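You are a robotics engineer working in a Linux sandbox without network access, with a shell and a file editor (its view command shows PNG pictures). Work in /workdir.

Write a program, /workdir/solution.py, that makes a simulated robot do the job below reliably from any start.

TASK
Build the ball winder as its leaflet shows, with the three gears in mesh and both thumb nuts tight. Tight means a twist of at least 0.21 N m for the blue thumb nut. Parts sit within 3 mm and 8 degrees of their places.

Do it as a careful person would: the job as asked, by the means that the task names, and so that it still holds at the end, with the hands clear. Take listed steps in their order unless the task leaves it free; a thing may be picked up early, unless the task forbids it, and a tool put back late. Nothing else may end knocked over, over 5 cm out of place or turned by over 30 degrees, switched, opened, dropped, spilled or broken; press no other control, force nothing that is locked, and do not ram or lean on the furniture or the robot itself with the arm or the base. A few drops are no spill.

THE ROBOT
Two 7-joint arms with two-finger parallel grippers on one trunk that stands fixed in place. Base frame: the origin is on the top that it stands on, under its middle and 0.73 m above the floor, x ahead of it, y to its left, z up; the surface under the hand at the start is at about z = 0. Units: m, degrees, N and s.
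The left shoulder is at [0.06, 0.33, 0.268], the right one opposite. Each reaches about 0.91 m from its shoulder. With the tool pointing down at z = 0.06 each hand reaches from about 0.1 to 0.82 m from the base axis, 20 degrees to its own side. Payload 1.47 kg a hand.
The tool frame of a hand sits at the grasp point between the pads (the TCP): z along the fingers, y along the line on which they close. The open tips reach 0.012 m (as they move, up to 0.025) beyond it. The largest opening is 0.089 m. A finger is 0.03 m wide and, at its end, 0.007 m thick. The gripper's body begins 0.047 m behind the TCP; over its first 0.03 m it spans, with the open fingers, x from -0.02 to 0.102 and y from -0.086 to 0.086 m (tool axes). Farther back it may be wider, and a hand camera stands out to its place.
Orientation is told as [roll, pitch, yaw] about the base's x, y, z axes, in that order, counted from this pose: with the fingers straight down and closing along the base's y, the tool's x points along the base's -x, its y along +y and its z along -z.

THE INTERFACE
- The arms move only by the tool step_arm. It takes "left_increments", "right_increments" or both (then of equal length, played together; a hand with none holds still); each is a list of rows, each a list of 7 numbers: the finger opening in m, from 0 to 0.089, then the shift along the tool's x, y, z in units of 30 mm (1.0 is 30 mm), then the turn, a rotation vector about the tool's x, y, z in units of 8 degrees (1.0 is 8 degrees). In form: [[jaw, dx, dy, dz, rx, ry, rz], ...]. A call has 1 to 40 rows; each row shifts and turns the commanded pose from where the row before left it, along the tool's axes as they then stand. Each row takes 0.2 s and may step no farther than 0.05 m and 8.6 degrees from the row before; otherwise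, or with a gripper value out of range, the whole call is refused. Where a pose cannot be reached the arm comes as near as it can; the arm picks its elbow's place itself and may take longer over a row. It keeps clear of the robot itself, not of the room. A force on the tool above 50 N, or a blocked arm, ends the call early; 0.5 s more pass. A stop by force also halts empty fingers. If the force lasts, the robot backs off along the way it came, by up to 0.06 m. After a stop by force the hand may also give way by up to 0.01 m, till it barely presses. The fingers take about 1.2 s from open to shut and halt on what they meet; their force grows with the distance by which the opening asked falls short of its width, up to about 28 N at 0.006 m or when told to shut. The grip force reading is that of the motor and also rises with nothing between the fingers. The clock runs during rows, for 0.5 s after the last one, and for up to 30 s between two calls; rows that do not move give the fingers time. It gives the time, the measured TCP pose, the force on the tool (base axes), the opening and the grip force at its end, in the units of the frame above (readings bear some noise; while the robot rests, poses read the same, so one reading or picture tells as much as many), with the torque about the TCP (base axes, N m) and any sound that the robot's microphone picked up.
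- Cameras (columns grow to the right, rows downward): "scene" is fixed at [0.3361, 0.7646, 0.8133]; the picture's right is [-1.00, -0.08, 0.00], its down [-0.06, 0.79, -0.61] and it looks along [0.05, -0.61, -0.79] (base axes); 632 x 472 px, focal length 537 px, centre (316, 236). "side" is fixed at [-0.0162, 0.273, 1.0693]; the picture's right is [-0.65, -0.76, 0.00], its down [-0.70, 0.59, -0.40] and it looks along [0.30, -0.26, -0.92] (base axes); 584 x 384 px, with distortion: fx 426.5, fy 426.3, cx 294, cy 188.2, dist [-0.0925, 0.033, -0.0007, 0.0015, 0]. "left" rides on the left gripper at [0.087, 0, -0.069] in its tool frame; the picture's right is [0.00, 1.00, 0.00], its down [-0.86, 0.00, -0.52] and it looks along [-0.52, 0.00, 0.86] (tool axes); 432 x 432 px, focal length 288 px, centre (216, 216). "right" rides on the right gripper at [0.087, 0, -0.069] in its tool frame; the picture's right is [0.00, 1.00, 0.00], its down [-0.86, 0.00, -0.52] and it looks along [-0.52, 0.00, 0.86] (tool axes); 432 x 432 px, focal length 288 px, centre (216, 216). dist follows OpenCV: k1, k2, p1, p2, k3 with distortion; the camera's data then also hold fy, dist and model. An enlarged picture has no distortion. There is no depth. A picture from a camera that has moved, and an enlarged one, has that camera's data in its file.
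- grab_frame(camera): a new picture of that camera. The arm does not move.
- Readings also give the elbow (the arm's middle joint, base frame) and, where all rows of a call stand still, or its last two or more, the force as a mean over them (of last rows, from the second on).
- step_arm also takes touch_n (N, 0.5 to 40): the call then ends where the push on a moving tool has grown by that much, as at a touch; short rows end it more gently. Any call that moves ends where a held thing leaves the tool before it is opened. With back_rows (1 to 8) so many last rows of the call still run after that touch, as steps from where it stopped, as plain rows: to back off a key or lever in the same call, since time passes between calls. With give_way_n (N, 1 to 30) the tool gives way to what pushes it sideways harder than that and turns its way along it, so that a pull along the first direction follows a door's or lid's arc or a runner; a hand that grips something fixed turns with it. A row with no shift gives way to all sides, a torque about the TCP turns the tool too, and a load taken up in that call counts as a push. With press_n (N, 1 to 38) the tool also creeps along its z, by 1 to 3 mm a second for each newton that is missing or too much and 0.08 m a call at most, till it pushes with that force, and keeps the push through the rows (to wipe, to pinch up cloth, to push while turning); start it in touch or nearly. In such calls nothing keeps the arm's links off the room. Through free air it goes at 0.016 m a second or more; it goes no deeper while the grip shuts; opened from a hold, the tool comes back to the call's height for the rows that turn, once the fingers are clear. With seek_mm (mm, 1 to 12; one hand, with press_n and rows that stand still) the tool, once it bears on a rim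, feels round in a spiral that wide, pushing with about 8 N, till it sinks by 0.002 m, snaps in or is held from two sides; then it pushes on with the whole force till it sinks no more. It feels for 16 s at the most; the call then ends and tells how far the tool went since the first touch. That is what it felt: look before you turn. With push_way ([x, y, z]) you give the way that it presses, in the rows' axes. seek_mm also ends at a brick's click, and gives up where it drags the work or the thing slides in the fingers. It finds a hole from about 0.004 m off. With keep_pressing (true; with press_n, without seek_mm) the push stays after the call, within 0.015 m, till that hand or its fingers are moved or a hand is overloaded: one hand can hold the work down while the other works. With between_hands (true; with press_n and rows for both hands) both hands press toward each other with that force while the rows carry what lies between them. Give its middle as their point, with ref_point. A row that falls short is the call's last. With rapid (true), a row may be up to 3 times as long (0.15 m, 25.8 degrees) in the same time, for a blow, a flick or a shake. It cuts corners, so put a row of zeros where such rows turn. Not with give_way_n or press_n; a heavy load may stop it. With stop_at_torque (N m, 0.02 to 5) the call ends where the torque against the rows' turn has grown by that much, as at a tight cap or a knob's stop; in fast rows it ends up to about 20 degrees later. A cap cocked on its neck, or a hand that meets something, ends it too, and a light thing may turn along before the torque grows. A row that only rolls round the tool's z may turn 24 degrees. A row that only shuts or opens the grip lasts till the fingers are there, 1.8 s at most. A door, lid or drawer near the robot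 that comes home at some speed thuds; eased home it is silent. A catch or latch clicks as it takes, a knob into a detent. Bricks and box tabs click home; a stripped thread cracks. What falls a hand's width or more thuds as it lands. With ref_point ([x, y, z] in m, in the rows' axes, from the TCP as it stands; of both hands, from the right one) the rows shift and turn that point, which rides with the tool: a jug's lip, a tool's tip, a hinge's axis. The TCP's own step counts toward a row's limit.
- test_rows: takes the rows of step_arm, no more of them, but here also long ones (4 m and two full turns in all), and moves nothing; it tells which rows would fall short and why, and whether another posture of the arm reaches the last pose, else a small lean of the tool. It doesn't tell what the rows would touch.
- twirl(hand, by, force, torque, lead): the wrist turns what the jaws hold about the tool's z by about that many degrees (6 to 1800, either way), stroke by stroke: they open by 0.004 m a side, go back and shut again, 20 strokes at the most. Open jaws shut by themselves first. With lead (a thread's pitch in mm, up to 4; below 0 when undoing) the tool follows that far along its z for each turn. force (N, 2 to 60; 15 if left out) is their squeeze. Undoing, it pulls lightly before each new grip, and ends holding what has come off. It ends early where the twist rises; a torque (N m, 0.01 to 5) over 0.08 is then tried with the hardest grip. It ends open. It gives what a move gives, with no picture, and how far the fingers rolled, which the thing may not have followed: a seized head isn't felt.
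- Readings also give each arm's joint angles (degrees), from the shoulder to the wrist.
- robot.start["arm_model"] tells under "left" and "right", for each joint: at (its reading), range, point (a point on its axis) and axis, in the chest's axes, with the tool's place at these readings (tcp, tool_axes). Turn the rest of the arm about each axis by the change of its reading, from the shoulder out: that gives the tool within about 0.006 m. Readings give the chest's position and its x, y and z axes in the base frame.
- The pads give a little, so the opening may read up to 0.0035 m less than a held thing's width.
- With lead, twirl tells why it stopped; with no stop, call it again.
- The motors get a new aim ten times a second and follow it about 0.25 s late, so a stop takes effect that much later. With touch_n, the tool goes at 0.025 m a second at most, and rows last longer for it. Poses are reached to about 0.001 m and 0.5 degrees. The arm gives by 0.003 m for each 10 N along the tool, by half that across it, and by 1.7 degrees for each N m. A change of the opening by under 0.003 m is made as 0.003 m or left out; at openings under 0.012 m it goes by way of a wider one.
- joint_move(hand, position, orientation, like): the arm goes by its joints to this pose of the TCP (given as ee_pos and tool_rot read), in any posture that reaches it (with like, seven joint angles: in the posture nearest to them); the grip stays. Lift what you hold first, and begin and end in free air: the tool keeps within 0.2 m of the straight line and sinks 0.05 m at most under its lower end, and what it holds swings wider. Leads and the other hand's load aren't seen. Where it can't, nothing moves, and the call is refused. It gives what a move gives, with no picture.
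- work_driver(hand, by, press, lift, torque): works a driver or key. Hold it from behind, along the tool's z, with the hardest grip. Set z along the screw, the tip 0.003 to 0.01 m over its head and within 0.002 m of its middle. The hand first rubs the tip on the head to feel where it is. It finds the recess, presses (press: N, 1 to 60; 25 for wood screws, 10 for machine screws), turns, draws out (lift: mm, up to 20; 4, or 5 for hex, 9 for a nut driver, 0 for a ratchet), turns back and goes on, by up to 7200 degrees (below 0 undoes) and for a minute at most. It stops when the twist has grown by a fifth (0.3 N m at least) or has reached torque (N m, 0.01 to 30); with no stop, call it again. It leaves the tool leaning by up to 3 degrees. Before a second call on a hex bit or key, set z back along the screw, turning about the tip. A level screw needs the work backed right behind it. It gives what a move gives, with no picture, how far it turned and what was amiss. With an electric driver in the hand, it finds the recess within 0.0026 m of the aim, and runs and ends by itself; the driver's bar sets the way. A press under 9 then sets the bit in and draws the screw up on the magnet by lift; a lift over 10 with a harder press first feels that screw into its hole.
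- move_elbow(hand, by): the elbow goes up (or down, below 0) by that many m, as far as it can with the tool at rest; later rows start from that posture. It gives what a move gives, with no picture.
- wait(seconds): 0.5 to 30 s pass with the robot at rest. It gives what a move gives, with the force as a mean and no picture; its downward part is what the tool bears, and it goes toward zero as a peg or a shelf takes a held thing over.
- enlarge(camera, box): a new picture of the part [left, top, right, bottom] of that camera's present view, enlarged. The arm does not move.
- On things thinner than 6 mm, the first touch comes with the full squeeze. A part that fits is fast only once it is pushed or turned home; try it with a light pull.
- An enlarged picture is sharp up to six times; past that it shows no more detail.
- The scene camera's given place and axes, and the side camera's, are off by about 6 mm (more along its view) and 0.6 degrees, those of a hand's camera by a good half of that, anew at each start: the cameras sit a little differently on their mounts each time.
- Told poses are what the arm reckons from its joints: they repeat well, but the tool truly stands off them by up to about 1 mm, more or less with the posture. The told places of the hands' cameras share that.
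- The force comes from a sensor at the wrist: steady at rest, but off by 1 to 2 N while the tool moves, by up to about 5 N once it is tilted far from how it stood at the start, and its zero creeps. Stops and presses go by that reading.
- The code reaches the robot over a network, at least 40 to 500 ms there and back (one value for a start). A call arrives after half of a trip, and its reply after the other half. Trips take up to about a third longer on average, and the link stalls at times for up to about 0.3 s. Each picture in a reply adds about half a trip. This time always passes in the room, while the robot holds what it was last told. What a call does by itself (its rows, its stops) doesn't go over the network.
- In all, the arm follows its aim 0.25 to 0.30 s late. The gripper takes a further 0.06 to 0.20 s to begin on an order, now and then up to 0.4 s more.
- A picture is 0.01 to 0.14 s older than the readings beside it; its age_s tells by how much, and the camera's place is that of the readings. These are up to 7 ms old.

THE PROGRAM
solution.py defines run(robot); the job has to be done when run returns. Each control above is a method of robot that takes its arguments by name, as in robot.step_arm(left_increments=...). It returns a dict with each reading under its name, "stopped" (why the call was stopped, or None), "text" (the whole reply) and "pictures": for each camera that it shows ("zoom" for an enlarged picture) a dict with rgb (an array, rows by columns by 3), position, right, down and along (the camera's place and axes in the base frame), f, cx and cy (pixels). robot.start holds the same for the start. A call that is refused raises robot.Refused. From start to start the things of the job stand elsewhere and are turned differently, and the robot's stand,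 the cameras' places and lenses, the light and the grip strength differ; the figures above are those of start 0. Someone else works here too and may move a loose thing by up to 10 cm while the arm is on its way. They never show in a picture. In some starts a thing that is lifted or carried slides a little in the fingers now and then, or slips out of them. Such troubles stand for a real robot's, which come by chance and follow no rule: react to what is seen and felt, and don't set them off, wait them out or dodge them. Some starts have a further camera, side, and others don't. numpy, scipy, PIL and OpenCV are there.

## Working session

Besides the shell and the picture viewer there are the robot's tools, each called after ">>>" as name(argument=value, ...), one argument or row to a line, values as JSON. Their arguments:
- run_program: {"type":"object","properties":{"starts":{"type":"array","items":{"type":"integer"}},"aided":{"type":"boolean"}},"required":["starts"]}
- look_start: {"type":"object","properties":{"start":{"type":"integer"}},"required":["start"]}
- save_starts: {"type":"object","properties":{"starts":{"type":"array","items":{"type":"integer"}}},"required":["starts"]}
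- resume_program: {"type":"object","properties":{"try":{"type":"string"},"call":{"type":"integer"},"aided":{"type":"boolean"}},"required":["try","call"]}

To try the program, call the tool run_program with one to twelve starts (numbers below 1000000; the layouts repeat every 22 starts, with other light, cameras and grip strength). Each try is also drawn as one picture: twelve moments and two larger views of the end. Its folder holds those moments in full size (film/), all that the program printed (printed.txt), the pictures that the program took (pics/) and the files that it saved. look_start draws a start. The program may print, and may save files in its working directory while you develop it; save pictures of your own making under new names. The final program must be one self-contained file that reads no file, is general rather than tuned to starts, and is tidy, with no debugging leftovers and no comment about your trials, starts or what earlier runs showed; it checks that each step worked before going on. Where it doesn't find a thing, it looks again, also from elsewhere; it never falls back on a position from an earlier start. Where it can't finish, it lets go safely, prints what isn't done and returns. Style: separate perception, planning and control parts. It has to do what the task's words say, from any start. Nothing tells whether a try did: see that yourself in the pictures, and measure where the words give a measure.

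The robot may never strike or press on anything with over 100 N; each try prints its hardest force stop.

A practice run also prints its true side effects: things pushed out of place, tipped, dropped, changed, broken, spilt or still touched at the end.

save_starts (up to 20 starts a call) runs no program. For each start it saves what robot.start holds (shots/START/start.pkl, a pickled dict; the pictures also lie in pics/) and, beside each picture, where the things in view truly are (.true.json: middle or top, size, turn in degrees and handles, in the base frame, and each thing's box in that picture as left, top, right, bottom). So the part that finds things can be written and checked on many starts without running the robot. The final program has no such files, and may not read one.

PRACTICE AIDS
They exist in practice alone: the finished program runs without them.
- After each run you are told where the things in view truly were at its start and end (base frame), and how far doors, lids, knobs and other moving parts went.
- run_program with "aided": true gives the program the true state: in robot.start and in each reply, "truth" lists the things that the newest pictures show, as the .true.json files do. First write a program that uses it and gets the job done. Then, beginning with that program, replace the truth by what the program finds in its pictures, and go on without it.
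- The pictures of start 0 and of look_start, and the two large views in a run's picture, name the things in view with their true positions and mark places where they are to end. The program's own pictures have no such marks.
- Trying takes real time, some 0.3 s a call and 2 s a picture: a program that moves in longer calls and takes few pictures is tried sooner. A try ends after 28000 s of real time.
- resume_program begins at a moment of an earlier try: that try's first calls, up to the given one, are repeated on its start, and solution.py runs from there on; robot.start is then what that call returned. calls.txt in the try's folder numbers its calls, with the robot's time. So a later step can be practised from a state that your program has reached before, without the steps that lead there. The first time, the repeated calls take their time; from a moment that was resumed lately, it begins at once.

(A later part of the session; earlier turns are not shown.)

```bash
cd /workdir/dev; cat src/00_head.py src/01_dbg.py src/10_shapes.py src/12_kit.py
```

```text
"""Build the ball winder from its kit with the two-arm robot.

The file is laid out in five parts:

  KIT         the shapes of the parts and where they sit on the base
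  PERCEPTION  finding and measuring things in the hand cameras' pictures
  PLANNING    arm kinematics, clearances, choice of grips and viewpoints
  CONTROL     moving the hands, gripping, setting in, screwing
  JOB         the leaflet's steps, each one checked before the next

Lengths are in metres and angles in degrees.  A pose is a 4 x 4 matrix in the
robot's base frame unless its name says otherwise.
"""
import contextlib
import functools
import itertools
from dataclasses import dataclass, field

import cv2
import numpy as np
from scipy.spatial import ConvexHull
from scipy.spatial.distance import cdist
from scipy.spatial.transform import Rotation

MM = 0.001
EX, EY, EZ = np.eye(3)
HANDS = ("left", "right")


def unit(v):
    v = np.asarray(v, float)
    return v / np.maximum(np.linalg.norm(v, axis=-1, keepdims=True), 1e-12)


def rotation(rotvec):
    """Rotation matrix of a rotation vector in radians."""
    return cv2.Rodrigues(np.asarray(rotvec, float))[0]


def rotvec(matrix):
    return Rotation.from_matrix(matrix).as_rotvec()


def turn(axis, degrees):
    return rotation(unit(axis) * np.radians(degrees))


def swing(a, b):
    """The shortest rotation that takes direction a to direction b."""
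    axis = np.cross(unit(a), unit(b))
    if np.linalg.norm(axis) < 1e-9:
        axis = np.cross(a, EX if abs(unit(a)[0]) < 0.9 else EY)
    return turn(axis, angle_between(a, b))


def angle_between(a, b):
    return float(np.degrees(np.arccos(np.clip(unit(a) @ unit(b), -1, 1))))


def heading(v):
    return float(np.degrees(np.arctan2(v[1], v[0])))


def wrap(degrees, period=360.0):
    return (degrees + period / 2) % period - period / 2


def make_pose(position=(0, 0, 0), matrix=np.eye(3)):
    pose = np.eye(4)
    pose[:3, :3], pose[:3, 3] = matrix, position
    return pose


def inverse(pose):
    return make_pose(-pose[:3, :3].T @ pose[:3, 3], pose[:3, :3].T)


def apply(pose, points):
    return np.asarray(points, float) @ pose[:3, :3].T + pose[:3, 3]


def shifted(pose, shift):
    return make_pose(pose[:3, 3] + shift, pose[:3, :3])


def turned(pose, matrix, pivot):
    return make_pose(pivot + matrix @ (pose[:3, 3] - pivot), matrix @ pose[:3, :3])


def spun(pose, degrees):
    """The pose turned about its own z axis."""
    return pose @ make_pose(matrix=turn(EZ, degrees))


def distance(a, b):
    return float(np.linalg.norm(np.asarray(a) - np.asarray(b)))


LOG = []
CALLS = [0]
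VERBOSE = [0]
SHOTS = []


def fmt(pose):
    z = pose[:3, 2]
    return '(%.2f %.2f %.2f) tilt %.2f@%.0f yaw %.1f' % (*(pose[:3, 3] * 1000), angle_between(z, EZ), heading(z), heading(pose[:3, 0]))


def mm(v):
    return '[' + ' '.join('%.2f' % (x * 1000) for x in np.ravel(v)) + ']'


def note(*words):
    with open('notes.txt', 'a') as f:
        print('#%d' % CALLS[0], *words, file=f)


def trace(control, arguments, reply):
    CALLS[0] += 1
    import pickle
    with open('replies.pkl', 'ab') as f:
        pickle.dump((control, arguments, dict(reply, text=reply['text'][-600:], pictures={k: dict(p, rgb=cv2.imencode('.png', p['rgb'])[1]) for k, p in reply.get('pictures', {}).items()})), f)
    if control in ('grab_frame', 'enlarge') or 'left_ee_pos' not in reply:
        return
    h = arguments.get('hand') or ('left' if 'left_increments' in arguments else 'right' if 'right_increments' in arguments else VERBOSE[0] or 'left')
    VERBOSE[0] = h
    with open('trace.txt', 'a') as f:
        opts = {k: v for k, v in arguments.items() if 'increments' not in k and k not in ('like', 'position', 'orientation', 'hand')}
        print('#%d' % CALLS[0], '%.1f' % reply['t'], control, h, len(arguments.get(h + '_increments', [])), opts, mm(reply[h + '_ee_pos']), reply[h + '_tool_rot'], 'F', reply[h + '_contact_force'],
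              'M', reply[h + '_moment'], 'jaw', reply[h + '_opening'], reply[h + '_grip_force'], reply['stopped'], reply.get('sound') or '', file=f)
        if control == 'twirl' or 'seek_mm' in arguments or 'press_n' in arguments or 'heard' in reply['text'] or 'sound' in reply['text']:
            print('   TEXT', ' | '.join(l for l in reply['text'].split('\n') if not l.startswith(('left_', 'right_', 'chest', 't:'))), file=f)


def show(view, items, label, screens=()):
    im = cv2.resize(view.rgb[..., ::-1], None, fx=1.5, fy=1.5, interpolation=cv2.INTER_CUBIC).copy()
    for shape, pose in items:
        e = expected_edges(view, shape, pose, screens_before(view, shape, pose, screens))
        for p, o in zip(e.pixels, e.outline):
            cv2.circle(im, tuple((((p + 0.5) * 1.5 - 0.5) * 16).round().astype(int).tolist()), 12, (255, 0, 255) if o else (255, 80, 0), -1, cv2.LINE_AA, 4)
    cv2.putText(im, '#%d %s' % (CALLS[0], label), (3, 18), 0, 0.6, (0, 255, 255), 1)
    cv2.imwrite('o%04d_%s.jpg' % (CALLS[0], label.split()[0]), im)


def keep_optics(rig):
    import pickle
    pickle.dump({n: (h.optics.mount_error, h.optics.gains, h.optics.base) for n, h in rig.hands.items()}, open('optics.pkl', 'wb'))


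# =============================================================================
# KIT
# =============================================================================

def ring(radius, z, count=48):
    a = np.arange(count) * 2 * np.pi / count
    return np.stack([radius * np.cos(a), radius * np.sin(a), np.full(count, z)], 1)


def lathe(*profile, count=48):
    """Corners of a convex turned solid; the profile is (z, radius) pairs in mm."""
    return np.vstack([ring(r, z, count) for z, r in profile]) * MM


def prism(outline, bottom, top):
    """Corners of an upright convex prism; sizes in mm."""
    return np.array([(x, y, z) for x, y in outline for z in (bottom, top)], float) * MM


def box(xs, ys, zs):
    return prism(list(itertools.product(xs, ys)), *zs)


def rounded_box(half_x, half_y, radius, bottom, top):
    arc = [(half_x + radius * (np.cos(a) - 1), half_y + radius * (np.sin(a) - 1))
           for a in np.linspace(0, np.pi / 2, 5)]
    return prism([(i * x, j * y) for x, y in arc for i in (1, -1) for j in (1, -1)], bottom, top)


def circle(radius, z):
    return ring(radius, z) * MM


def mouth(radius):
    """The rim of a bore in a part's underside."""
    return circle(radius, 0)[::-1]


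def rectangle(half_x, half_y, z):
    return np.array([(half_x, half_y, z), (-half_x, half_y, z),
                     (-half_x, -half_y, z), (half_x, -half_y, z)]) * MM


class Shape:
    """A union of convex solids, with the rims of its holes drawn on them.

    Each rim is a closed polygon that runs anticlockwise seen from outside.  Mirrors are
    further solids that show their surroundings, so that their edges may well not be seen.
    """

    def __init__(self, solids, rims=(), spacing=1.5 * MM, mirrors=()):
        self.solids = [np.asarray(s, float) for s in (*solids, *mirrors)]
        hulls = [ConvexHull(s) for s in self.solids]
        planes = [h.equations[np.unique(h.equations.round(5) + 0.0, axis=0, return_index=True)[1]]
                  for h in hulls]
        self.planes = np.vstack(planes)
        self.first_plane = np.cumsum([0] + [len(p) for p in planes[:-1]])
        self.corners = np.vstack(self.solids)
        self.low, self.high = self.corners.min(0), self.corners.max(0)
        self.middle = (self.low + self.high) / 2
        self.reach = np.linalg.norm(self.corners - self.middle, axis=1).max()
        edges = [self._hull_edges(h) for h in hulls] + [self._rim_edges(r) for r in rims]
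        self._sample_edges(*(np.concatenate(e) for e in zip(*edges)), spacing)
        self.plain = Shape(solids, spacing=1).depth(self.points) > -0.1 * MM if mirrors else np.ones(len(self.points), bool)

    @staticmethod
    def _hull_edges(hull):
        face, corner = np.nonzero(hull.neighbors > np.arange(len(hull.neighbors))[:, None])
        left, right = hull.equations[face, :3], hull.equations[hull.neighbors[face, corner], :3]
        start = hull.points[hull.simplices[face, (corner + 1) % 3]]
        end = hull.points[hull.simplices[face, (corner + 2) % 3]]
        bent = (left * right).sum(1) < 0.9999
        return start[bent], end[bent], left[bent], right[bent]

    @staticmethod
    def _rim_edges(rim):
        normal = np.tile(unit(np.cross(rim[1] - rim[0], rim[2] - rim[1])), (len(rim), 1))
        return rim, np.roll(rim, -1, axis=0), normal, normal

    def _sample_edges(self, start, end, left, right, spacing):
        length = np.linalg.norm(end - start, axis=1)
        count = np.ceil(length / spacing + 0.0137).astype(int)
        edge = np.repeat(np.arange(len(count)), count)
        along = (np.concatenate([np.arange(n) for n in count]) + 0.5) / count[edge]
        points = start[edge] + along[:, None] * (end - start)[edge]
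        left, right = left[edge], right[edge]
        bend = (left * right).sum(1)
        is_rim = bend > 0.99999
        buried = np.zeros(len(points), bool)
        for out, into in ((left, right), (right, left)):
            slide = unit(out - into * bend[:, None])
            buried |= self.depth(points + 0.1 * MM * slide - 0.002 * MM * into) > 0
            buried |= self.depth(points - 0.1 * MM * slide + 0.002 * MM * into) > 0
        keep = is_rim | ~buried
        self.points, self.left, self.right = points[keep], left[keep], right[keep]
        self.tangents = unit(end - start)[edge][keep]
        self.lengths = (length / count)[edge][keep]
        self.on_rim, self.sharp = is_rim[keep], (is_rim | (bend < np.cos(np.radians(25))))[keep]

    def depth(self, points):
        """How far inside the shape each point lies; below zero outside."""
        heights = points @ self.planes[:, :3].T + self.planes[:, 3]
        return -np.maximum.reduceat(heights, self.first_plane, axis=1).min(1)

    def may_hide(self, eye, centre, radius):
        """A quick test of whether the shape can stand between the eye and a ball."""
        shares = np.linspace(0, 1, 40)
        sight = eye + shares[:, None] * (centre - eye)
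        return bool((self.depth(sight) > -radius * shares - distance(eye, centre) / 78).any())

    def crossings(self, eye, points, margin):
        """Whether the shape lies before, and whether behind, each point seen from the eye."""
        normals = self.planes[:, :3].T.astype(np.float32)
        room = -(eye @ normals + self.planes[:, 3] - margin).astype(np.float32)
        rate = (points - eye).astype(np.float32) @ normals
        at = room / np.where(np.abs(rate) < 1e-12, 1e-12, rate)
        enter = np.maximum.reduceat(np.where(rate < 0, at, 0), self.first_plane, axis=1)
        leave = np.minimum.reduceat(np.where(rate < 0, 9, at), self.first_plane, axis=1)
        hit = enter < leave
        return (hit & (enter < 1)).any(1), (hit & (leave > 1)).any(1)

    def visible_edges(self, eye):
        """The edge samples seen from the eye, and for each whether it is on the outline."""
        sight = eye - self.points
        left, right = (self.left * sight).sum(1) > 0, (self.right * sight).sum(1) > 0
        index = np.flatnonzero((left != right) | (left & right & self.sharp))
        before, behind = self.crossings(eye, self.points[index], -0.04 * MM)
        outline = (left != right)[index] & ~behind
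        return index[~before], outline[~before]


@dataclass
class Block:
    """A box, or a cylinder about its z axis, that the robot has to keep clear of."""
    pose: np.ndarray
    half: tuple
    round: bool = False
    padding: float = 0.0

    def at(self, pose, padding=0.0):
        return Block(pose @ self.pose, self.half, self.round, self.padding + padding)


def slab(xs, ys, zs):
    """A box between these limits in mm."""
    limits = np.array([xs, ys, zs]) * MM
    return Block(make_pose(limits.mean(1)), tuple(np.ptp(limits, axis=1) / 2))


def drum(radius, bottom, top, x=0.0, y=0.0):
    """An upright cylinder; sizes in mm."""
    centre = np.array([x, y, (bottom + top) / 2]) * MM
    return Block(make_pose(centre), (radius * MM, radius * MM, (top - bottom) / 2 * MM), True)


def moved(corners, x=0.0, y=0.0, z=0.0):
    return corners + np.array([x, y, z]) * MM


def toothed_disc(teeth):
    """A gear's body: module 4, 12 mm thick, with a tooth on its x axis."""
    pitch = 2.0 * teeth
    flank = [(pitch - 6.5, 2.9), (pitch - 4.45, 2.91), (pitch - 0.4, 2.58), (pitch + 3.3, 0.95)]
    tooth = prism(flank + [(x, -y) for x, y in flank], 0.4, 12)
    return ([lathe((0.4, pitch - 4.45), (12, pitch - 4.45))]
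            + [tooth @ turn(EZ, 360 * k / teeth).T for k in range(teeth)])


def annulus(*profile, count=32):
    """A ring with a convex section of (z, radius) pairs in mm, as a chain of convex pieces."""
    section = np.array([(radius, 0, z) for z, radius in profile]) * MM
    return [np.vstack([section @ turn(EZ, 360 * (k + end) / count).T for end in (0, 1)]) for k in range(count)]


def wire_eye(z, radius, wire):
    """An upright ring of round wire."""
    section = [(wire * np.sin(a), radius + wire * np.cos(a)) for a in np.arange(16) * np.pi / 8]
    return [moved(piece @ turn(EX, 90).T, z=z) for piece in annulus(*section, count=12)]


@dataclass(frozen=True)
class Hold:
    """A stretch of a part's z axis where the fingers may close on it; sizes in mm."""
    bottom: float
    top: float
    width: float
    azimuths: tuple = tuple(range(0, 360, 15))   # of the tool's x axis; the pads close across it
    cost: float = 0.0
    spare: bool = False     # whether it is only for when no other will do


@dataclass(eq=False)
class Kind:
    """A sort of part.  Its z axis points up its bore or tenon, from the end that goes on first."""
    name: str
    count: int
    colour: str
    shape: Shape
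    blocks: list
    holds: list
    rests: tuple            # tilts of its z axis at which it can come to rest, likeliest first
    period: float = 0.0     # it looks the same after this turn about z; 0 if it is round
    teeth: int = 0
    marker: Shape = None    # the piece of a gear that tells one tooth from the next
    body: Shape = None      # what has the part's colour, if it also has steel pieces
    perches: tuple = (0.0,)     # heights in mm above the ground at which it may be kept
    stands: bool = True     # whether it can safely be stood on the mat
    guises: tuple = ()      # kinds of the same name: the part in a position that changes its looks

    def __post_init__(self):
        self.body = self.body or self.shape

    @property
    def lies(self):
        """The tilts at which it lies on its side."""
        return [tilt for tilt in self.rests if 35 < tilt < 110 and not self.teeth]


SLANT = 25.0
PIN_ON_HEAD = make_pose([0, 0, 56 * MM], turn(EY, SLANT))
PIN_ON_CRANK = make_pose([-41 * MM, 0, 12 * MM])
SQUARE = (0, 90, 180, 270)

BUSH = Kind("brass bush", 3, "brass",
            Shape([lathe((0, 12.4), (0.6, 13), (3.4, 13), (4, 12.4)),
                   lathe((4, 7), (29.4, 7), (30, 6.4))], [circle(4.2, 30), mouth(4.9)]),
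            [drum(13, 0, 4), drum(7, 4, 30)], [Hold(5, 29.4, 14), Hold(0, 4, 26, spare=True)], (0, 24, 102, 180))
CRANK_PIN = moved(lathe((12, 3), (50.8, 3), (52, 1.8)), -41)
CRANK_GEAR = Kind("crank gear", 1, "red",
                  Shape(toothed_disc(28) + [lathe((12, 16), (24.8, 16)), CRANK_PIN], [circle(7.3, 24.8)]),
                  [drum(59.4, 0, 12), drum(16, 12, 25), drum(3, 12, 52, x=-41)],
                  [Hold(12, 24.8, 32)], (0, 8, 160), 360, 28, Shape([CRANK_PIN]))
IDLER = Kind("idler gear", 1, "white",
             Shape(toothed_disc(14) + [lathe((12, 14), (24.8, 14))], [circle(7.3, 24.8)]),
             [drum(31.4, 0, 12), drum(14, 12, 25)],
             [Hold(12, 24.8, 28), Hold(0, 12, 61.5, tuple(np.arange(14) * 360 / 14), cost=8)],
             (0, 15, 180, 90), 360 / 14, 14)
SQUARE_HUB = np.vstack([box((-12, 12), (-12, 12), (12, 26.2)), rectangle(10.5, 10.5, 27.7)])
SPOOL_GEAR = Kind("spool gear", 1, "black",
                  Shape(toothed_disc(12) + [SQUARE_HUB], [circle(7.25, 27.7)]),
                  [drum(27.4, 0, 12), slab((-12, 12), (-12, 12), (12, 28))],
                  [Hold(12, 26.2, 24, SQUARE), Hold(0, 12, 53.2, tuple(range(15, 360, 30)), cost=8)],
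                  (0, 17, 180, 90), 90, 12, Shape([SQUARE_HUB]))
WASHER_RING = annulus((0, 12.4), (0.6, 13), (2.4, 13), (3, 12.4), (3, 5.05), (2.25, 4.3), (0.75, 4.3), (0, 5.05))
EDGEWISE = make_pose([0, 1.5 * MM, 13 * MM], turn(EX, 90))
WASHER_CREST = [apply(EDGEWISE, piece) for piece in annulus((0, 12.3), (0.6, 13), (2.4, 13), (3, 12.3))[3:13]]
WASHER_ON_EDGE = Kind("washer", 2, "steel",
                      Shape(WASHER_CREST, mirrors=[apply(EDGEWISE, piece) for piece in WASHER_RING]),
                      [drum(13, 0, 3).at(EDGEWISE)], [], (0, 20, 35), 180, body=Shape(WASHER_CREST), stands=False)
WASHER = Kind("washer", 2, "steel", Shape(WASHER_RING), [drum(13, 0, 3)],
              [Hold(-5, 3, 26), Hold(1, 7, 26, cost=3), Hold(-7, 6, 26, spare=True)], (0, 20),
              perches=(8.0, 0.0), guises=(WASHER_ON_EDGE,))
NUT = Kind("thumb nut", 2, "blue",
           Shape([lathe((0, 8.6), (5.8, 8.6)), lathe((5.8, 14.5), (19.3, 14.5), (20.6, 12.5), (21.5, 9))],
                 [mouth(4.6)]),
           [drum(9, 0, 6), drum(15, 6, 21.5)], [Hold(3, 19.3, 29)], (0, 20, 42, 90, 180))
CRANK_GRIP = Kind("crank grip", 1, "brown",
                  Shape([lathe((0, 7.9), (12.5, 7.9)), lathe((12.5, 11), (50, 11), (55, 7))], [mouth(4)]),
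                  [drum(8, 0, 12.5), drum(11, 12.5, 55)], [Hold(12.5, 50, 22)], (0, 90))
HEAD_BLOCK = np.vstack([rectangle(18.9, 18.9, 0.3),
                        apply(PIN_ON_HEAD, rectangle(18.9 / np.cos(np.radians(SLANT)), 18.9, 0))])
HEAD = Kind("spool head", 1, "wood",
            Shape([HEAD_BLOCK, apply(PIN_ON_HEAD, lathe((-1, 4), (56.2, 4), (57.7, 2.5)))]),
            [slab((-19, 19), (-19, 19), (0, 50)), slab((-21, 21), (-19, 19), (-14, 0)).at(PIN_ON_HEAD),
             drum(4, 0, 58).at(PIN_ON_HEAD)],
            [Hold(0, 56, 38, (0, 180)), Hold(0, 47, 38, (90, 270))], (0, 15, 90), 360,
            body=Shape([HEAD_BLOCK]))
DISC = Kind("spool disc", 1, "red",
            Shape([lathe((0, 40), (4.2, 40), count=64), lathe((4.2, 11), (19.6, 11))], [circle(4.25, 19.6)]),
            [drum(40, 0, 4.5), drum(11, 4.5, 20)], [Hold(4.5, 19.6, 22), Hold(-4, 8, 80, cost=8)], (0, 11, 152, 180))
SPOOL = Kind("winding spool", 1, "cream",
             Shape([lathe((0, 16.05), (40.5, 16.05), (71.8, 14.6), (77, 11))], [mouth(5)]),
             [drum(16, 0, 77)], [Hold(0, 44, 32)], (0, 90, 180))
GUIDE_FOOT = rounded_box(8, 6, 1, 15, 44.8)
GUIDE = Kind("yarn guide", 1, "black",
             Shape([box((-6, 6), (-4, 4), (0, 15)), GUIDE_FOOT] + wire_eye(128, 8, 1.3),
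                   mirrors=[lathe((44.8, 2), (120, 2), count=12)]),
             [slab((-6, 6), (-4, 4), (0, 15)), slab((-8, 8), (-6, 6), (15, 45)),
              drum(2, 45, 120), slab((-10, 10), (-2, 2), (118, 138))],
             [Hold(15, 44, 16, (90, 270)), Hold(15, 44, 12, (0, 180), 0.5)], (0, 90), 180,
             body=Shape([GUIDE_FOOT]), perches=(2.0, 0.0), stands=False)
GUIDE_STAND = Kind("guide's stand", 1, "wood", Shape([box((-13.8, 13.8), (-11.8, 11.8), (-2, 14.5))]),
                   [slab((-14, 14), (-12, 12), (-2, 15))], [], (0,), 180)
POST_BODY = [lathe((15, 8), (18.3, 8), (22.9, 5.7)), lathe((22.9, 5.7), (35, 5.7)),
             lathe((35, 5.7), (39, 8), (49, 8), (51, 6))]
POST = Kind("tension post", 2, "green", Shape([lathe((0, 3.2), (0.8, 4), (15, 4))] + POST_BODY),
            [drum(4, 0, 15), drum(8, 15, 51)], [Hold(36, 49, 16)], (0, 90, 180),
            body=Shape(POST_BODY), stands=False)
STAND = Kind("wooden stand", 2, "wood",
             Shape([box((-11.7, 11.7), (-11.7, 11.7), (0, 16.8))], [circle(4.6, 16.8)]),
             [slab((-12, 12), (-12, 12), (0, 17))], [], (0,), 90)
KINDS = (CRANK_GEAR, DISC, IDLER, SPOOL_GEAR, WASHER, NUT, BUSH, HEAD, SPOOL, CRANK_GRIP, POST, STAND, GUIDE)

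# The base's frame: the middle of the board's top, y along the board toward the crank.
CRANK_AXLE, IDLER_AXLE, SPOOL_AXLE = (10.05, 71.85, 46.4), (10.05, -12.9, 46.4), (10.05, -65.7, 29.2)
AXLES = (CRANK_AXLE, IDLER_AXLE, SPOOL_AXLE)    # x, y and height in mm
POST_HOLES, GUIDE_HOLE = ((-52, -40), (-52, -82)), (-46, -126)
CLEATS = ([((70.5 * side, 78.4 * side), (-87.2, 87.2), (-20, -12.8)) for side in (1, -1)]
          + [((-42.1, 42.1), (145.5 * side, 153.4 * side), (-20, -12.8)) for side in (1, -1)])
AXLES_SHAPE = Shape([moved(lathe((0, 3.95), (top - 1, 3.95), (top, 2.95)), x, y) for x, y, top in AXLES])
BASE_SHAPE = Shape(
    [box((-69.9, 69.9), (-144.9, 144.9), (-19.5, 0))] + [box(*cleat) for cleat in CLEATS] + AXLES_SHAPE.solids,
    [moved(circle(4.4, 0), *hole) for hole in POST_HOLES] + [moved(rectangle(4.4, 6.4, 0), *GUIDE_HOLE)],
    spacing=3 * MM)
BASE_BLOCKS = ([slab((-70, 70), (-145, 145), (-20, 0))] + [slab(*cleat) for cleat in CLEATS]
               + [drum(4, 0, top, x, y) for x, y, top in AXLES])
TABLE_LEVEL, MAT_LEVEL, BOARD_LEVEL = 0.0, 9.3 * MM, 29.2 * MM

# How widely each material's tint scatters, and its colours from shade to full light.
MATERIALS = {
    "mat": (0.018, (54, 80, 74), (85, 127, 120), (110, 162, 154)),
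    "table": (0.016, (110, 90, 60), (209, 184, 139), (248, 232, 182), (255, 255, 212)),
    "board": (0.016, (177, 152, 106), (236, 217, 161), (255, 255, 205)),
    "wood": (0.035, (78, 58, 30), (135, 101, 56), (215, 168, 104)),
    "cream": (0.022, (81, 78, 60), (200, 188, 154), (250, 244, 206), (255, 255, 252)),
    "white": (0.022, (70, 71, 60), (180, 176, 158), (246, 246, 230), (255, 255, 255)),
    "steel": (0.025, (120, 116, 108), (190, 190, 184), (255, 255, 255)),
    "black": (0.04, (15, 16, 14), (46, 46, 42), (84, 83, 78)),
    "brown": (0.04, (36, 27, 18), (70, 51, 34), (132, 96, 71)),
    "red": (0.035, (90, 48, 24), (158, 94, 59), (207, 135, 95)),
    "brass": (0.07, (58, 42, 3), (123, 90, 21), (240, 215, 120)),
    "green": (0.055, (30, 56, 37), (59, 95, 63), (108, 155, 112)),
    "blue": (0.04, (24, 42, 53), (62, 97, 129), (103, 136, 168)),
}
GLOSSY = ("brass", "green", "blue", "black")
BACKDROPS = (("mat",), ("table",), ("mat", "table", "board"))

# What stands round the base, in the base's frame.
LEAFLET_SHAPE = Shape([np.array([(x, y, z) for y in (-211, 211)
                                 for x, z in ((220, -20), (373, 245), (420, -20))]) * MM], spacing=50 * MM)
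GROUND_BLOCKS = [slab((-160, 425), (-430, 430), (-60, -19.9)), slab((-1000, 1000), (-1000, 1000), (-200, -29.2))]
ROOM_BLOCKS = [slab((425, 1000), (-1000, 1000), (-200, 2000)),
               slab((-1000, 1000), (-1500, -610), (-200, 2000)),
               Block(make_pose([0.383, 0, 0.0625], turn(EY, 30)), (0.1, 0.212, 0.156))]
MAT_AREA = ((-0.16, 0.425), (-0.43, 0.43))
BOARD_AREA = ((-0.07, 0.07), (-0.145, 0.145))
BENCH_AREA = ((-0.33, 0.42), (-0.585, 0.66))


def beyond(area, base, points):
    """How far each point lies outside a rectangle of the base's frame; below zero inside."""
    local = apply(inverse(base), points)[..., :2]
    return np.max(np.abs(local - np.mean(area, 1)) - np.ptp(area, 1) / 2, -1)


def ground_level(base, points):
    return np.select([beyond(BOARD_AREA, base, points) < 0, beyond(MAT_AREA, base, points) < 0],
                     [BOARD_LEVEL, MAT_LEVEL], TABLE_LEVEL)
```

```bash
cd /workdir/dev; cat src/56_grips.py
```

```text
SAFE_LEVEL = 0.16       # the hands and their loads travel above this
JAW_PLAY = 10 * MM      # how much wider than a part the fingers stand as they come and go
MOST_LEAN = 66.0        # how far the fingers may lean from straight down at a part
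LEAST_GAP = 0.9 * MM    # between a hand and anything that it passes
EASY, NEVER = 5.0, float("inf")     # costs of a hand's pose


def jaw_cloud(opening):
    return hand_cloud(int(round(opening / MM)))


@functools.cache
def part_points(kind):
    return surface_points(kind.shape.solids, 5 * MM)


def loaded_cloud(kind, in_hand, width):
    return Cloud(np.vstack([jaw_cloud(width).fine, apply(in_hand, part_points(kind))]))


def centred(in_hand):
    """A part's pose in the tool's frame, with its axis put midway between the pads."""
    axis = in_hand[:3, 2]
    return make_pose(in_hand[:3, 3] * [1, 0, 1], swing(axis, axis * [1, 0, 1]) @ in_hand[:3, :3])


@dataclass(eq=False)
class Grip:
    """A way to hold a part: the tool's pose in the part's frame, and the turns about z that suit it."""
    tool: np.ndarray
    width: float
    azimuths: list
    cost: float

    def at(self, azimuth):
        return make_pose(matrix=turn(EZ, azimuth)) @ self.tool


def pad_contact(in_part, hold):
    """How many mm of the part's axis, within a hold, lie between the pads."""
    axis = apply(inverse(in_part), np.outer(np.arange(hold.bottom, hold.top, 0.5), EZ) * MM)
    depth = tip_reach(hold.width * MM) - axis[:, 2]
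    return 0.5 * np.sum((np.abs(axis[:, 0]) < 14 * MM) & (depth > 0) & (depth < 39 * MM))


def tool_poses_on(hold, pitch, inset):
    """Tool poses, in the part's frame, that lay the pads across a hold at this pitch to its axis.

    With no inset the axis runs through the pads' middle line.  Otherwise it passes that far inside
    their leading corner, for a low part, or (below zero) their other corner, for one that lies.
    """
    if abs(pitch) > 90:
        upended = turned(np.eye(4), turn(EY, 180), (hold.bottom + hold.top) / 2 * MM * EZ)
        return [upended @ tool for tool in tool_poses_on(hold, wrap(pitch + 180), inset)]
    matrix = tool_down(0, pitch)
    leading = np.array([np.sign(-matrix[2, 0]) * 16 * MM, 0, tip_reach((hold.width - 3) * MM)])
    corner = leading * [np.sign(inset), 1, 1]
    crossing = corner - abs(inset or 8) * MM * np.sign(corner)
    overhang = 20 if abs(pitch) > 70 or inset < 0 else 0
    return [make_pose([-matrix[0] @ crossing, 0, lowest * MM - matrix[2] @ leading], matrix)
            for lowest in np.arange(hold.bottom + 1.5 - overhang, hold.top - 4, 2 if inset < 0 else 4)]


@functools.cache
def grips_for(kind, pitch, lying, fine):
    """The best few grips on a kind of part with the fingers at this pitch to its axis; or, if fine, all."""
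    sole = slab((-500, 500), (-500, 500), (-100, kind.body.low[2] / MM))
    insets = [0] + [7, 5, 3.5] * (20 < abs(pitch) < 160) + [-6, -4.5, -3.5] * (lying and 20 < abs(pitch) < 160)
    grips = []
    for hold, inset in itertools.product([hold for hold in kind.holds if fine or not hold.spare], insets):
        own = Obstacles(kind.blocks + [sole] * (inset < 0 and abs(pitch) < MOST_LEAN))
        width, found = hold.width * MM, []
        for tool in tool_poses_on(hold, pitch, inset):
            length = pad_contact(tool, hold)
            cost = min(abs(pitch) / 40, 2) ** 1.5 + 3 * max(0, 1 - length / 18) ** 2 + abs(inset and 2 / inset)
            grip = Grip(tool, width, [], cost + hold.cost)
            if length >= min(6, 0.6 * (hold.top - hold.bottom)):
                for azimuth in hold.azimuths if kind.period else hold.azimuths[:1]:
                    if min(own.clearance(jaw_cloud(width + play), grip.at(azimuth), 3 * MM)
                           for play in (4 * MM, JAW_PLAY)) > LEAST_GAP:
                        grip.azimuths += [azimuth] if kind.period else range(0, 360, 5 if fine else 15)
            found += [grip] * bool(grip.azimuths)
        grips += sorted(found, key=lambda g: g.cost)[:None if fine else 2 if inset else 3]
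    return grips


def grips_between(kind, tilt, new_tilt, steepest, fine):
    """The grips that can take a part from one tilt to another, the firmest and most upright first."""
    pitches = [pitch for pitch in range(-165, 181, 15) if abs(pitch) <= steepest
               and max(abs(abs(pitch) - tilt), abs(abs(pitch) - new_tilt)) < MOST_LEAN]
    grips = [grip for pitch in pitches for grip in grips_for(kind, pitch, max(tilt, new_tilt) > 60, fine)]
    return sorted(grips, key=lambda grip: grip.cost)


def between(poses, step=10 * MM):
    """The poses along straight lines through some poses of one orientation."""
    line = [poses[0]]
    for a, b in zip(poses, poses[1:]):
        count = int(distance(a[:3, 3], b[:3, 3]) / step) + 1
        line += [shifted(a, (b - a)[:3, 3] * k / count) for k in range(1, count + 1)]
    return line


def aloft(space, tool, cloud):
    """The pose above this one from which a hand can travel; it shuns tall things nearby."""
    tool = shifted(tool, max(0, SAFE_LEVEL - apply(tool, cloud.coarse)[:, 2].min()) * EZ)
    for _ in range(8):
        if space.obstacles.clearance(cloud, tool) >= 18 * MM:
            break
        steps = [shifted(tool, way * MM) for way in (15 * EZ, 8 * EX, -8 * EX, 8 * EY, -8 * EY)]
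        tool = max(steps, key=lambda pose: space.obstacles.clearance(cloud, pose, 18 * MM))
    return tool


@dataclass
class Visit:
    """How a hand comes down to where it grips or lets go, and how it leaves."""
    posture: np.ndarray     # at the start of the way in
    high: np.ndarray
    near: np.ndarray
    contact: np.ndarray
    lift: np.ndarray
    part_pose: np.ndarray


class Site:
    """Where a part is taken up or set down; it may have any of several poses there.

    With the part the hand comes or goes along the lift, and without it along its fingers.
    """

    def __init__(self, space, kind, poses, lift, taking):
        self.space, self.kind, self.poses, self.lift, self.taking = space, kind, poses, lift, taking
        self._costs = {}

    @staticmethod
    def _key(tool, width):
        return width, *np.round(tool[:3, :3].ravel() * 7), *np.round(tool[:3, 3] / MM)

    def _cost(self, tool, width):
        key = self._key(tool, width)
        if key not in self._costs:
            self._costs[key] = self._rate(tool, width)
        return self._costs[key]

    def _rate(self, tool, width):
        """What it costs in comfort of the arm, room round the hand, lean, and the camera's view."""
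        lean, obstacles = angle_between(tool[:3, 2], -EZ), self.space.obstacles
        if lean > MOST_LEAN or self.space.bars(tool) or any(
                obstacles.clearance(jaw_cloud(opening), tool, 2 * MM) < LEAST_GAP
                for opening in (width - MM, width + JAW_PLAY)):
            return NEVER
        gap = obstacles.clearance(jaw_cloud(width + JAW_PLAY), shifted(tool, 9 * MM * EZ), 10 * MM)
        sight = apply(tool, np.linspace(CAMERA_IN_TOOL[:3, 3], 0, 8))
        blind = self.space.things.distances(np.vstack([sight[:-2], sight + self.lift])).min() < 4 * MM
        glance = max(0, angle_between(tool[:3, :3] @ CAMERA_IN_TOOL[:3, 2], -EZ) - 35) * (not self.taking)
        return (min(self.space.postures(tool, step=5)[1], default=NEVER) + 3 * (1 - gap / (10 * MM)) ** 2
                + (lean / 50) ** 2 + (2 if self.taking else 5) * blind + min(glance / 20, 1.6) ** 2)

    def ranked(self, in_part, width):
        costs = [self._cost(pose @ in_part, width) for pose in self.poses]
        return [(costs[i], self.poses[i]) for i in np.argsort(costs) if costs[i] < NEVER]

    def estimate(self, in_part, width):
        return min((cost for cost, _ in self.ranked(in_part, width)), default=NEVER)

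    def visit(self, in_part, width):
        """The easiest clear way in and out, or None."""
        for _, pose in self.ranked(in_part, width)[:6]:
            if visit := self._visit(pose, in_part, width):
                return visit
            self._costs[self._key(pose @ in_part, width)] = NEVER
        return None

    def _visit(self, pose, in_part, width):
        space, contact = self.space, pose @ in_part
        empty, loaded = jaw_cloud(width + JAW_PLAY), loaded_cloud(self.kind, inverse(in_part), width)
        withdrawn, lifted = withdrawal(self.kind, pose, contact, width), shifted(contact, self.lift)
        empty_way = [contact, withdrawn, aloft(space, withdrawn, empty)]
        loaded_way = [contact, lifted, aloft(space, lifted, loaded)]
        own = Obstacles([block.at(pose) for block in self.kind.blocks])
        checks = [(space.obstacles, empty, empty_way), (space.obstacles, jaw_cloud(width), loaded_way),
                  (space.things, loaded, loaded_way[1:]), (own, empty, empty_way[0 if self.taking else 1:])]
        if any(things.clearance(cloud, between(way), 2 * MM) < 0.9 * LEAST_GAP for things, cloud, way in checks):
            return None
        for joints in space.postures(contact)[0][:40:4]:
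            bare = space.follow(joints, between(empty_way, 40 * MM)[1:])
            laden = bare is not None and space.follow(joints, between(loaded_way, 40 * MM)[1:], loaded)
            if bare is not None and laden is not None:
                path, (_, near, high) = (bare, empty_way) if self.taking else (laden, loaded_way)
                return Visit(path[-1], high, near, contact, self.lift, pose)
        return None


def pick_site(space, part):
    """The site of a part as it rests: it is lifted off the ground, or drawn off a pin."""
    things = space.things
    sunk = -things.distances(part.outline, slice(len(GROUND_BLOCKS))).min()
    pose, lift = shifted(part.pose, np.clip(sunk, 0, 3 * MM) * EZ), 30 * MM * EZ
    bore = things.distances(apply(pose, np.outer([3, 8, 13], EZ) * MM)).min(0)
    if part.tilt < 35 and bore.min() < -MM:
        lifts = [height * MM * things.blocks[bore.argmin()].pose[:3, 2] for height in range(30, 80, 10)]
        points = apply(pose, part_points(part.kind))
        lift = next((way for way in lifts if things.distances(points + way).min() > 6 * MM), lifts[-1])
    return Site(space, part.kind, [pose], lift, True)


def withdrawal(kind, pose, contact, width):
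    """The tool drawn back along its fingers till their tips are clear of a part."""
    points = apply(inverse(contact) @ pose, part_points(kind))
    ahead = points[np.abs(points[:, 0]) < 22 * MM, 2].min()
    return contact @ make_pose(-np.clip(tip_reach(width) + 10 * MM - ahead, 20 * MM, 75 * MM) * EZ)


@dataclass
class Seat:
    """Where a part goes: poses that are all as good, and how far above them it meets its pin or hole."""
    poses: list
    entry: float
    axis: np.ndarray

    @property
    def tilt(self):
        return angle_between(self.poses[0][:3, 2], EZ)

    def site(self, space, kind):
        return Site(space, kind, self.poses, self.axis * (self.entry + 12 * MM), False)


def resting_seat(kind, spot, tilt, toward=0.0):
    """A seat on bare ground, with the part's axis tilted this much toward a heading."""
    poses = []
    for spin in range(0, 360, 90 if tilt and kind.period and not kind.teeth else 15):
        matrix = turn(EZ, toward) @ turn(EY, tilt) @ turn(EZ, spin)
        offset = np.append((matrix @ kind.shape.middle)[:2], (kind.shape.corners @ matrix[2]).min())
        poses.append(make_pose(spot - offset, matrix))
    return Seat(poses, 15 * MM, EZ)


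def resting_seats(kind, spots, tilt):
    """Such seats for all headings; a part that lies has one for each of its unlike sides."""
    seats = [resting_seat(kind, spot, tilt, toward) for spot in spots for toward in range(0, 360 if tilt else 1, 45)]
    sides = int(max(kind.period, 90) / 90) if tilt in kind.lies else 1
    return [Seat(seat.poses[side::sides], seat.entry, seat.axis) for seat in seats for side in range(sides)]


def standing_seats(kind, spots):
    """Seats from which a part ends up standing: upright, leaning, or leaning just clear of the mat."""
    foot = kind.shape.corners[kind.shape.corners[:, 2] < MM, 0].max()
    lean = min(np.degrees(np.arctan2(foot, kind.shape.middle[2])) / 2, 18)
    return [seat for tilt, fall in ((0, 0), (lean, 0), (lean, 12 * MM)) if kind.stands
            for seat in resting_seats(kind, [spot + fall * EZ for spot in spots], tilt)]


def tipping_seats(kind, spots):
    """Seats from which a part that was upside down topples toward upright, the most upright first."""
    return [seat for tilt in (60, 75, 90, 105) for fall in (0, 12 * MM)
            for seat in resting_seats(kind, [spot + fall * EZ for spot in spots], tilt)]


def seat_as_held(kind, spot, in_hand, width):
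    """A seat on bare ground for a part in whatever way it hangs from upright fingers."""
    poses, points = [], loaded_cloud(kind, in_hand, width).fine
    for yaw in range(0, 360, 30):
        tool = tool_down(yaw)
        poses.append(make_pose(spot + (2 * MM - (points @ tool[2]).min()) * EZ, tool) @ centred(in_hand))
    return Seat(poses, 15 * MM, EZ)


def free_spots(bench, part, count=3):
    """Places on the mat with room to set a part down and take it up again, the best first."""
    grid = np.array(list(itertools.product(np.arange(-0.1, 0.15, 0.02), np.arange(-0.36, 0.37, 0.02), [0])))
    spots = apply(bench.base, grid) * [1, 1, 0] + MAT_LEVEL * EZ
    things = Obstacles(bench.blocks(part)[len(GROUND_BLOCKS):])
    room = np.min([things.distances(spots + height * EZ).min(1) for height in (0.01, 0.05, 0.1)], axis=0)
    merit = (np.minimum(room, 0.06 + part.kind.shape.reach) - 0.08 * np.abs(spots[:, 0] - 0.36)
             - 0.015 * np.linalg.norm(spots - part.middle, axis=1))
    merit[room < part.kind.shape.reach + 8 * MM] = -NEVER
    chosen = []
    while len(chosen) < count and merit.max() > -NEVER:
        chosen.append(spots[merit.argmax()])
        merit[np.linalg.norm(spots - chosen[-1], axis=1) < 0.09] = -NEVER
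    return chosen


@dataclass
class Transfer:
    """A part, the hand and grip that take it, and the seat that they take it to."""
    part: Part
    hand: str
    in_part: np.ndarray
    width: float
    pick: Visit
    seat: Seat
    cost: float


class Errand:
    """Plans the moves of one part from where it lies, given each hand's space.

    Ways to take the part up that cost more than the limit are left out.  A fine search tries
    many more grips, for a part that is hemmed in.
    """

    def __init__(self, spaces, part):
        self.spaces, self.part, self.limit, self.fine = spaces, part, NEVER, False
        self.picks = {hand: pick_site(space, part) for hand, space in spaces.items()}
        self._takes = {}

    def takes(self, grip, hand):
        """The azimuths at which a hand may take the part up with a grip, and what each costs."""
        costs = {azimuth: self.picks[hand].estimate(grip.at(azimuth), grip.width)
                 for azimuth in self._takes.get((grip, hand), grip.azimuths)}
        self._takes[grip, hand] = {azimuth: cost for azimuth, cost in costs.items() if cost < NEVER}
        return self._takes[grip, hand]

    def to(self, seat, steepest=180):
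        """The best transfer straight to a seat, or None."""
        kind, best = self.part.kind, None
        places = {hand: seat.site(space, kind) for hand, space in self.spaces.items()}
        grips = grips_between(kind, self.part.tilt, seat.tilt, steepest, self.fine)
        for grip, hand in itertools.product(grips, HANDS):
            if best and best.cost < grip.cost + 3 and hand == HANDS[0]:
                break
            options = [(cost + grip.cost + places[hand].estimate(grip.at(azimuth), grip.width), azimuth)
                       for azimuth, cost in self.takes(grip, hand).items() if cost < self.limit]
            for cost, azimuth in sorted(options)[:5]:
                if cost >= (best.cost if best else NEVER):
                    break
                visit = self.picks[hand].visit(grip.at(azimuth), grip.width)
                if visit and places[hand].visit(grip.at(azimuth), grip.width):
                    best = Transfer(self.part, hand, grip.at(azimuth), grip.width, visit, seat, cost)
        return best

    def to_stand(self, spots):
        """A transfer that leaves the part standing at one of the spots, or None."""
        return next(filter(None, map(self.to, standing_seats(self.part.kind, spots))), None)

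    def by_way_of(self, spots, seat, steepest):
        """The first transfer of a way to a seat that leads over one of the spots, or None."""
        def leads_on(pose):
            return Errand(self.spaces, Part(kind, pose)).to(seat, steepest)

        def fresh(seats):
            return [seat for seat in seats if not any(np.allclose(seat.poses[0], pose) for pose in self.part.stopovers)]

        kind = self.part.kind
        if self.part.tilt > 120:
            return next(filter(None, map(self.to, tipping_seats(kind, spots[:2]))), None)
        footings = [spot for spot in spots if kind.stands and leads_on(resting_seat(kind, spot, 0).poses[0])]
        if transfer := self.to_stand(footings):
            return transfer
        for tilt in sorted(kind.lies, key=lambda tilt: abs(tilt - self.part.tilt)):
            for transfer in itertools.islice(filter(None, map(self.to, fresh(resting_seats(kind, spots, tilt)))), 24):
                pose = transfer.seat.poses[0]
                if leads_on(pose) or Errand(self.spaces, Part(kind, pose)).to_stand(footings[:1]):
                    return transfer
        return None


@dataclass
class Shove:
    """From their start, shut fingertips meet a part along the approach, and then move it along the way."""
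    hand: str
    posture: np.ndarray     # above the start
    start: np.ndarray
    approach: np.ndarray
    way: np.ndarray
    cost: float


def elbow_room(space, points):
    """For each point, how much room a hand has there and a little above."""
    standing = slice(len(GROUND_BLOCKS), None)
    return sum(np.minimum(space.obstacles.distances(points + height * EZ, standing).min(1), most)
               for height, most in ((0, 0.04), (0.06, 0.09)))


def ways_out(space, part):
    """Shifts over the ground that nothing hinders, first those that give a part the most room."""
    def free(way):
        return all(space.things.distances(points + share * way).min() > least for share in np.linspace(0.05, 1, 20))

    def merit(way):
        broadside = np.ptp(body @ np.cross(unit(way), EZ)) - np.ptp(body @ unit(way))
        return elbow_room(space, body + way).min() + 0.3 * broadside - 0.08 * abs(part.middle[0] + way[0] - 0.36)

    points, body = apply(part.pose, part_points(part.kind)), apply(part.pose, part.kind.body.corners)
    points = points[points[:, 2] > points[:, 2].min() + 2.5 * MM]
    least = min(space.things.distances(points).min(), 0) - 0.5 * MM
    ways = [length * turn(EZ, angle) @ EX for angle in range(0, 360, 20) for length in (0.03, 0.055)]
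    return sorted(filter(free, ways), key=merit, reverse=True)


def shove_starts(space, part, way):
    """Tool poses, with their approaches, to push a part along a way from behind or else to drag it by its top."""
    cloud, own = jaw_cloud(0), Obstacles([block.at(part.pose) for block in part.kind.blocks])
    body, middle = apply(part.pose, part.kind.body.corners), apply(part.pose, part.kind.body.middle)
    spots = (middle, middle + 0.7 * (body[elbow_room(space, body).argmax()] - middle))
    bottom, top = part.outline[:, 2].min(), part.outline[:, 2].max()
    pushes = [(unit(way), level) for level in bottom + np.array([4, 11, 24]) * MM if level < top - 5 * MM]
    leans = [np.eye(3)] + [turn(turn(EZ, angle) @ EX, lean) for lean in (20, 40) for angle in range(0, 360, 45)]
    for spot, (approach, level), lean, yaw in itertools.product(spots, pushes + [(-EZ, middle[2])], leans, SQUARE):
        matrix = lean @ tool_down(heading(way) + yaw)
        tips = cloud.fine[cloud.fine[:, 2] > tip_reach(0) - MM] @ matrix.T
        start = make_pose([*spot[:2], level] - tips[tips[:, 2] < tips[:, 2].min() + MM].mean(0), matrix)
        while (gap := own.clearance(cloud, start, 5 * MM)) < 4 * MM:
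            start = shifted(start, (gap - 5 * MM) * approach)
        if own.clearance(cloud, between([start, shifted(start, 0.06 * EZ)]), 2 * MM) > LEAST_GAP:
            yield start, approach


def shoves_along(spaces, part, way):
    """The shoves along a way for which a hand and its arm have room."""
    cloud = jaw_cloud(0)
    for start, approach in shove_starts(spaces[HANDS[0]], part, way):
        stroke = between([start, shifted(start, 5 * MM * approach), shifted(start, 5 * MM * approach + way)])
        for hand, space in spaces.items():
            if space.obstacles.clearance(cloud, stroke, 2 * MM) > LEAST_GAP:
                postures, costs = space.postures(start, step=5)
                way_in = between([start, aloft(space, start, cloud)], 20 * MM) if len(postures) else None
                if way_in and space.obstacles.clearance(cloud, way_in, 2 * MM) > LEAST_GAP:
                    path = space.follow(postures[0], way_in[1:])
                    if path is not None and space.follow(postures[0], stroke[::2]) is not None:
                        lean = angle_between(start[:3, 2], -EZ)
                        yield Shove(hand, path[-1], start, approach, way, costs[0] + (lean / 30) ** 2 - 5 * approach[2])


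def plan_shove(spaces, part, tried):
    """A shove that brings a hemmed-in part into the open and that starts unlike those tried, or None."""
    for way in ways_out(spaces[HANDS[0]], part)[:10]:
        fresh = (shove for shove in shoves_along(spaces, part, way)
                 if all(distance(shove.start[:3, 3], other.start[:3, 3]) > 12 * MM for other in tried))
        if shoves := list(itertools.islice(fresh, 8)):
            return min(shoves, key=lambda shove: shove.cost)
    return None


def camera_over(target, reach, yaw, tilt):
    """The tool's pose with its camera this far from a target, tilted this much from straight down."""
    matrix = tool_down(yaw, 31.2 - tilt)
    camera = make_pose(matrix=matrix) @ CAMERA_IN_TOOL
    return make_pose(target - reach * camera[:3, 2] - camera[:3, 3], matrix)


def viewpoints(space, joints, cloud, target, size, seen_from=()):
    """Postures at travelling height that show a target well from a new side, the best first."""
    options = []
    for tilt, yaw in itertools.product((15, 32, 48), range(-180, 180, 30)):
        tools = (camera_over(target, reach, yaw, tilt) for reach in np.arange(0.18, 0.5, 0.015))
        tool = next((t for t in tools if apply(t, cloud.coarse)[:, 2].min() > SAFE_LEVEL), None)
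        if tool is not None and space.obstacles.clearance(cloud, tool) > 15 * MM:
            postures, costs = space.postures(tool, joints, step=5)
            if len(postures):
                eye = (tool @ CAMERA_IN_TOOL)[:3, 3]
                hidden = max(0, -space.sight_gap(postures[0], eye, target, size)) / (3 * MM)
                alike = sum(max(0, 55 - angle_between(eye - target, other - target)) / 10 for other in seen_from)
                options.append((costs[0] + abs(tilt - 36) / 20 + hidden + alike, postures[0]))
    return [posture for _, posture in sorted(options, key=lambda option: option[0])]
```

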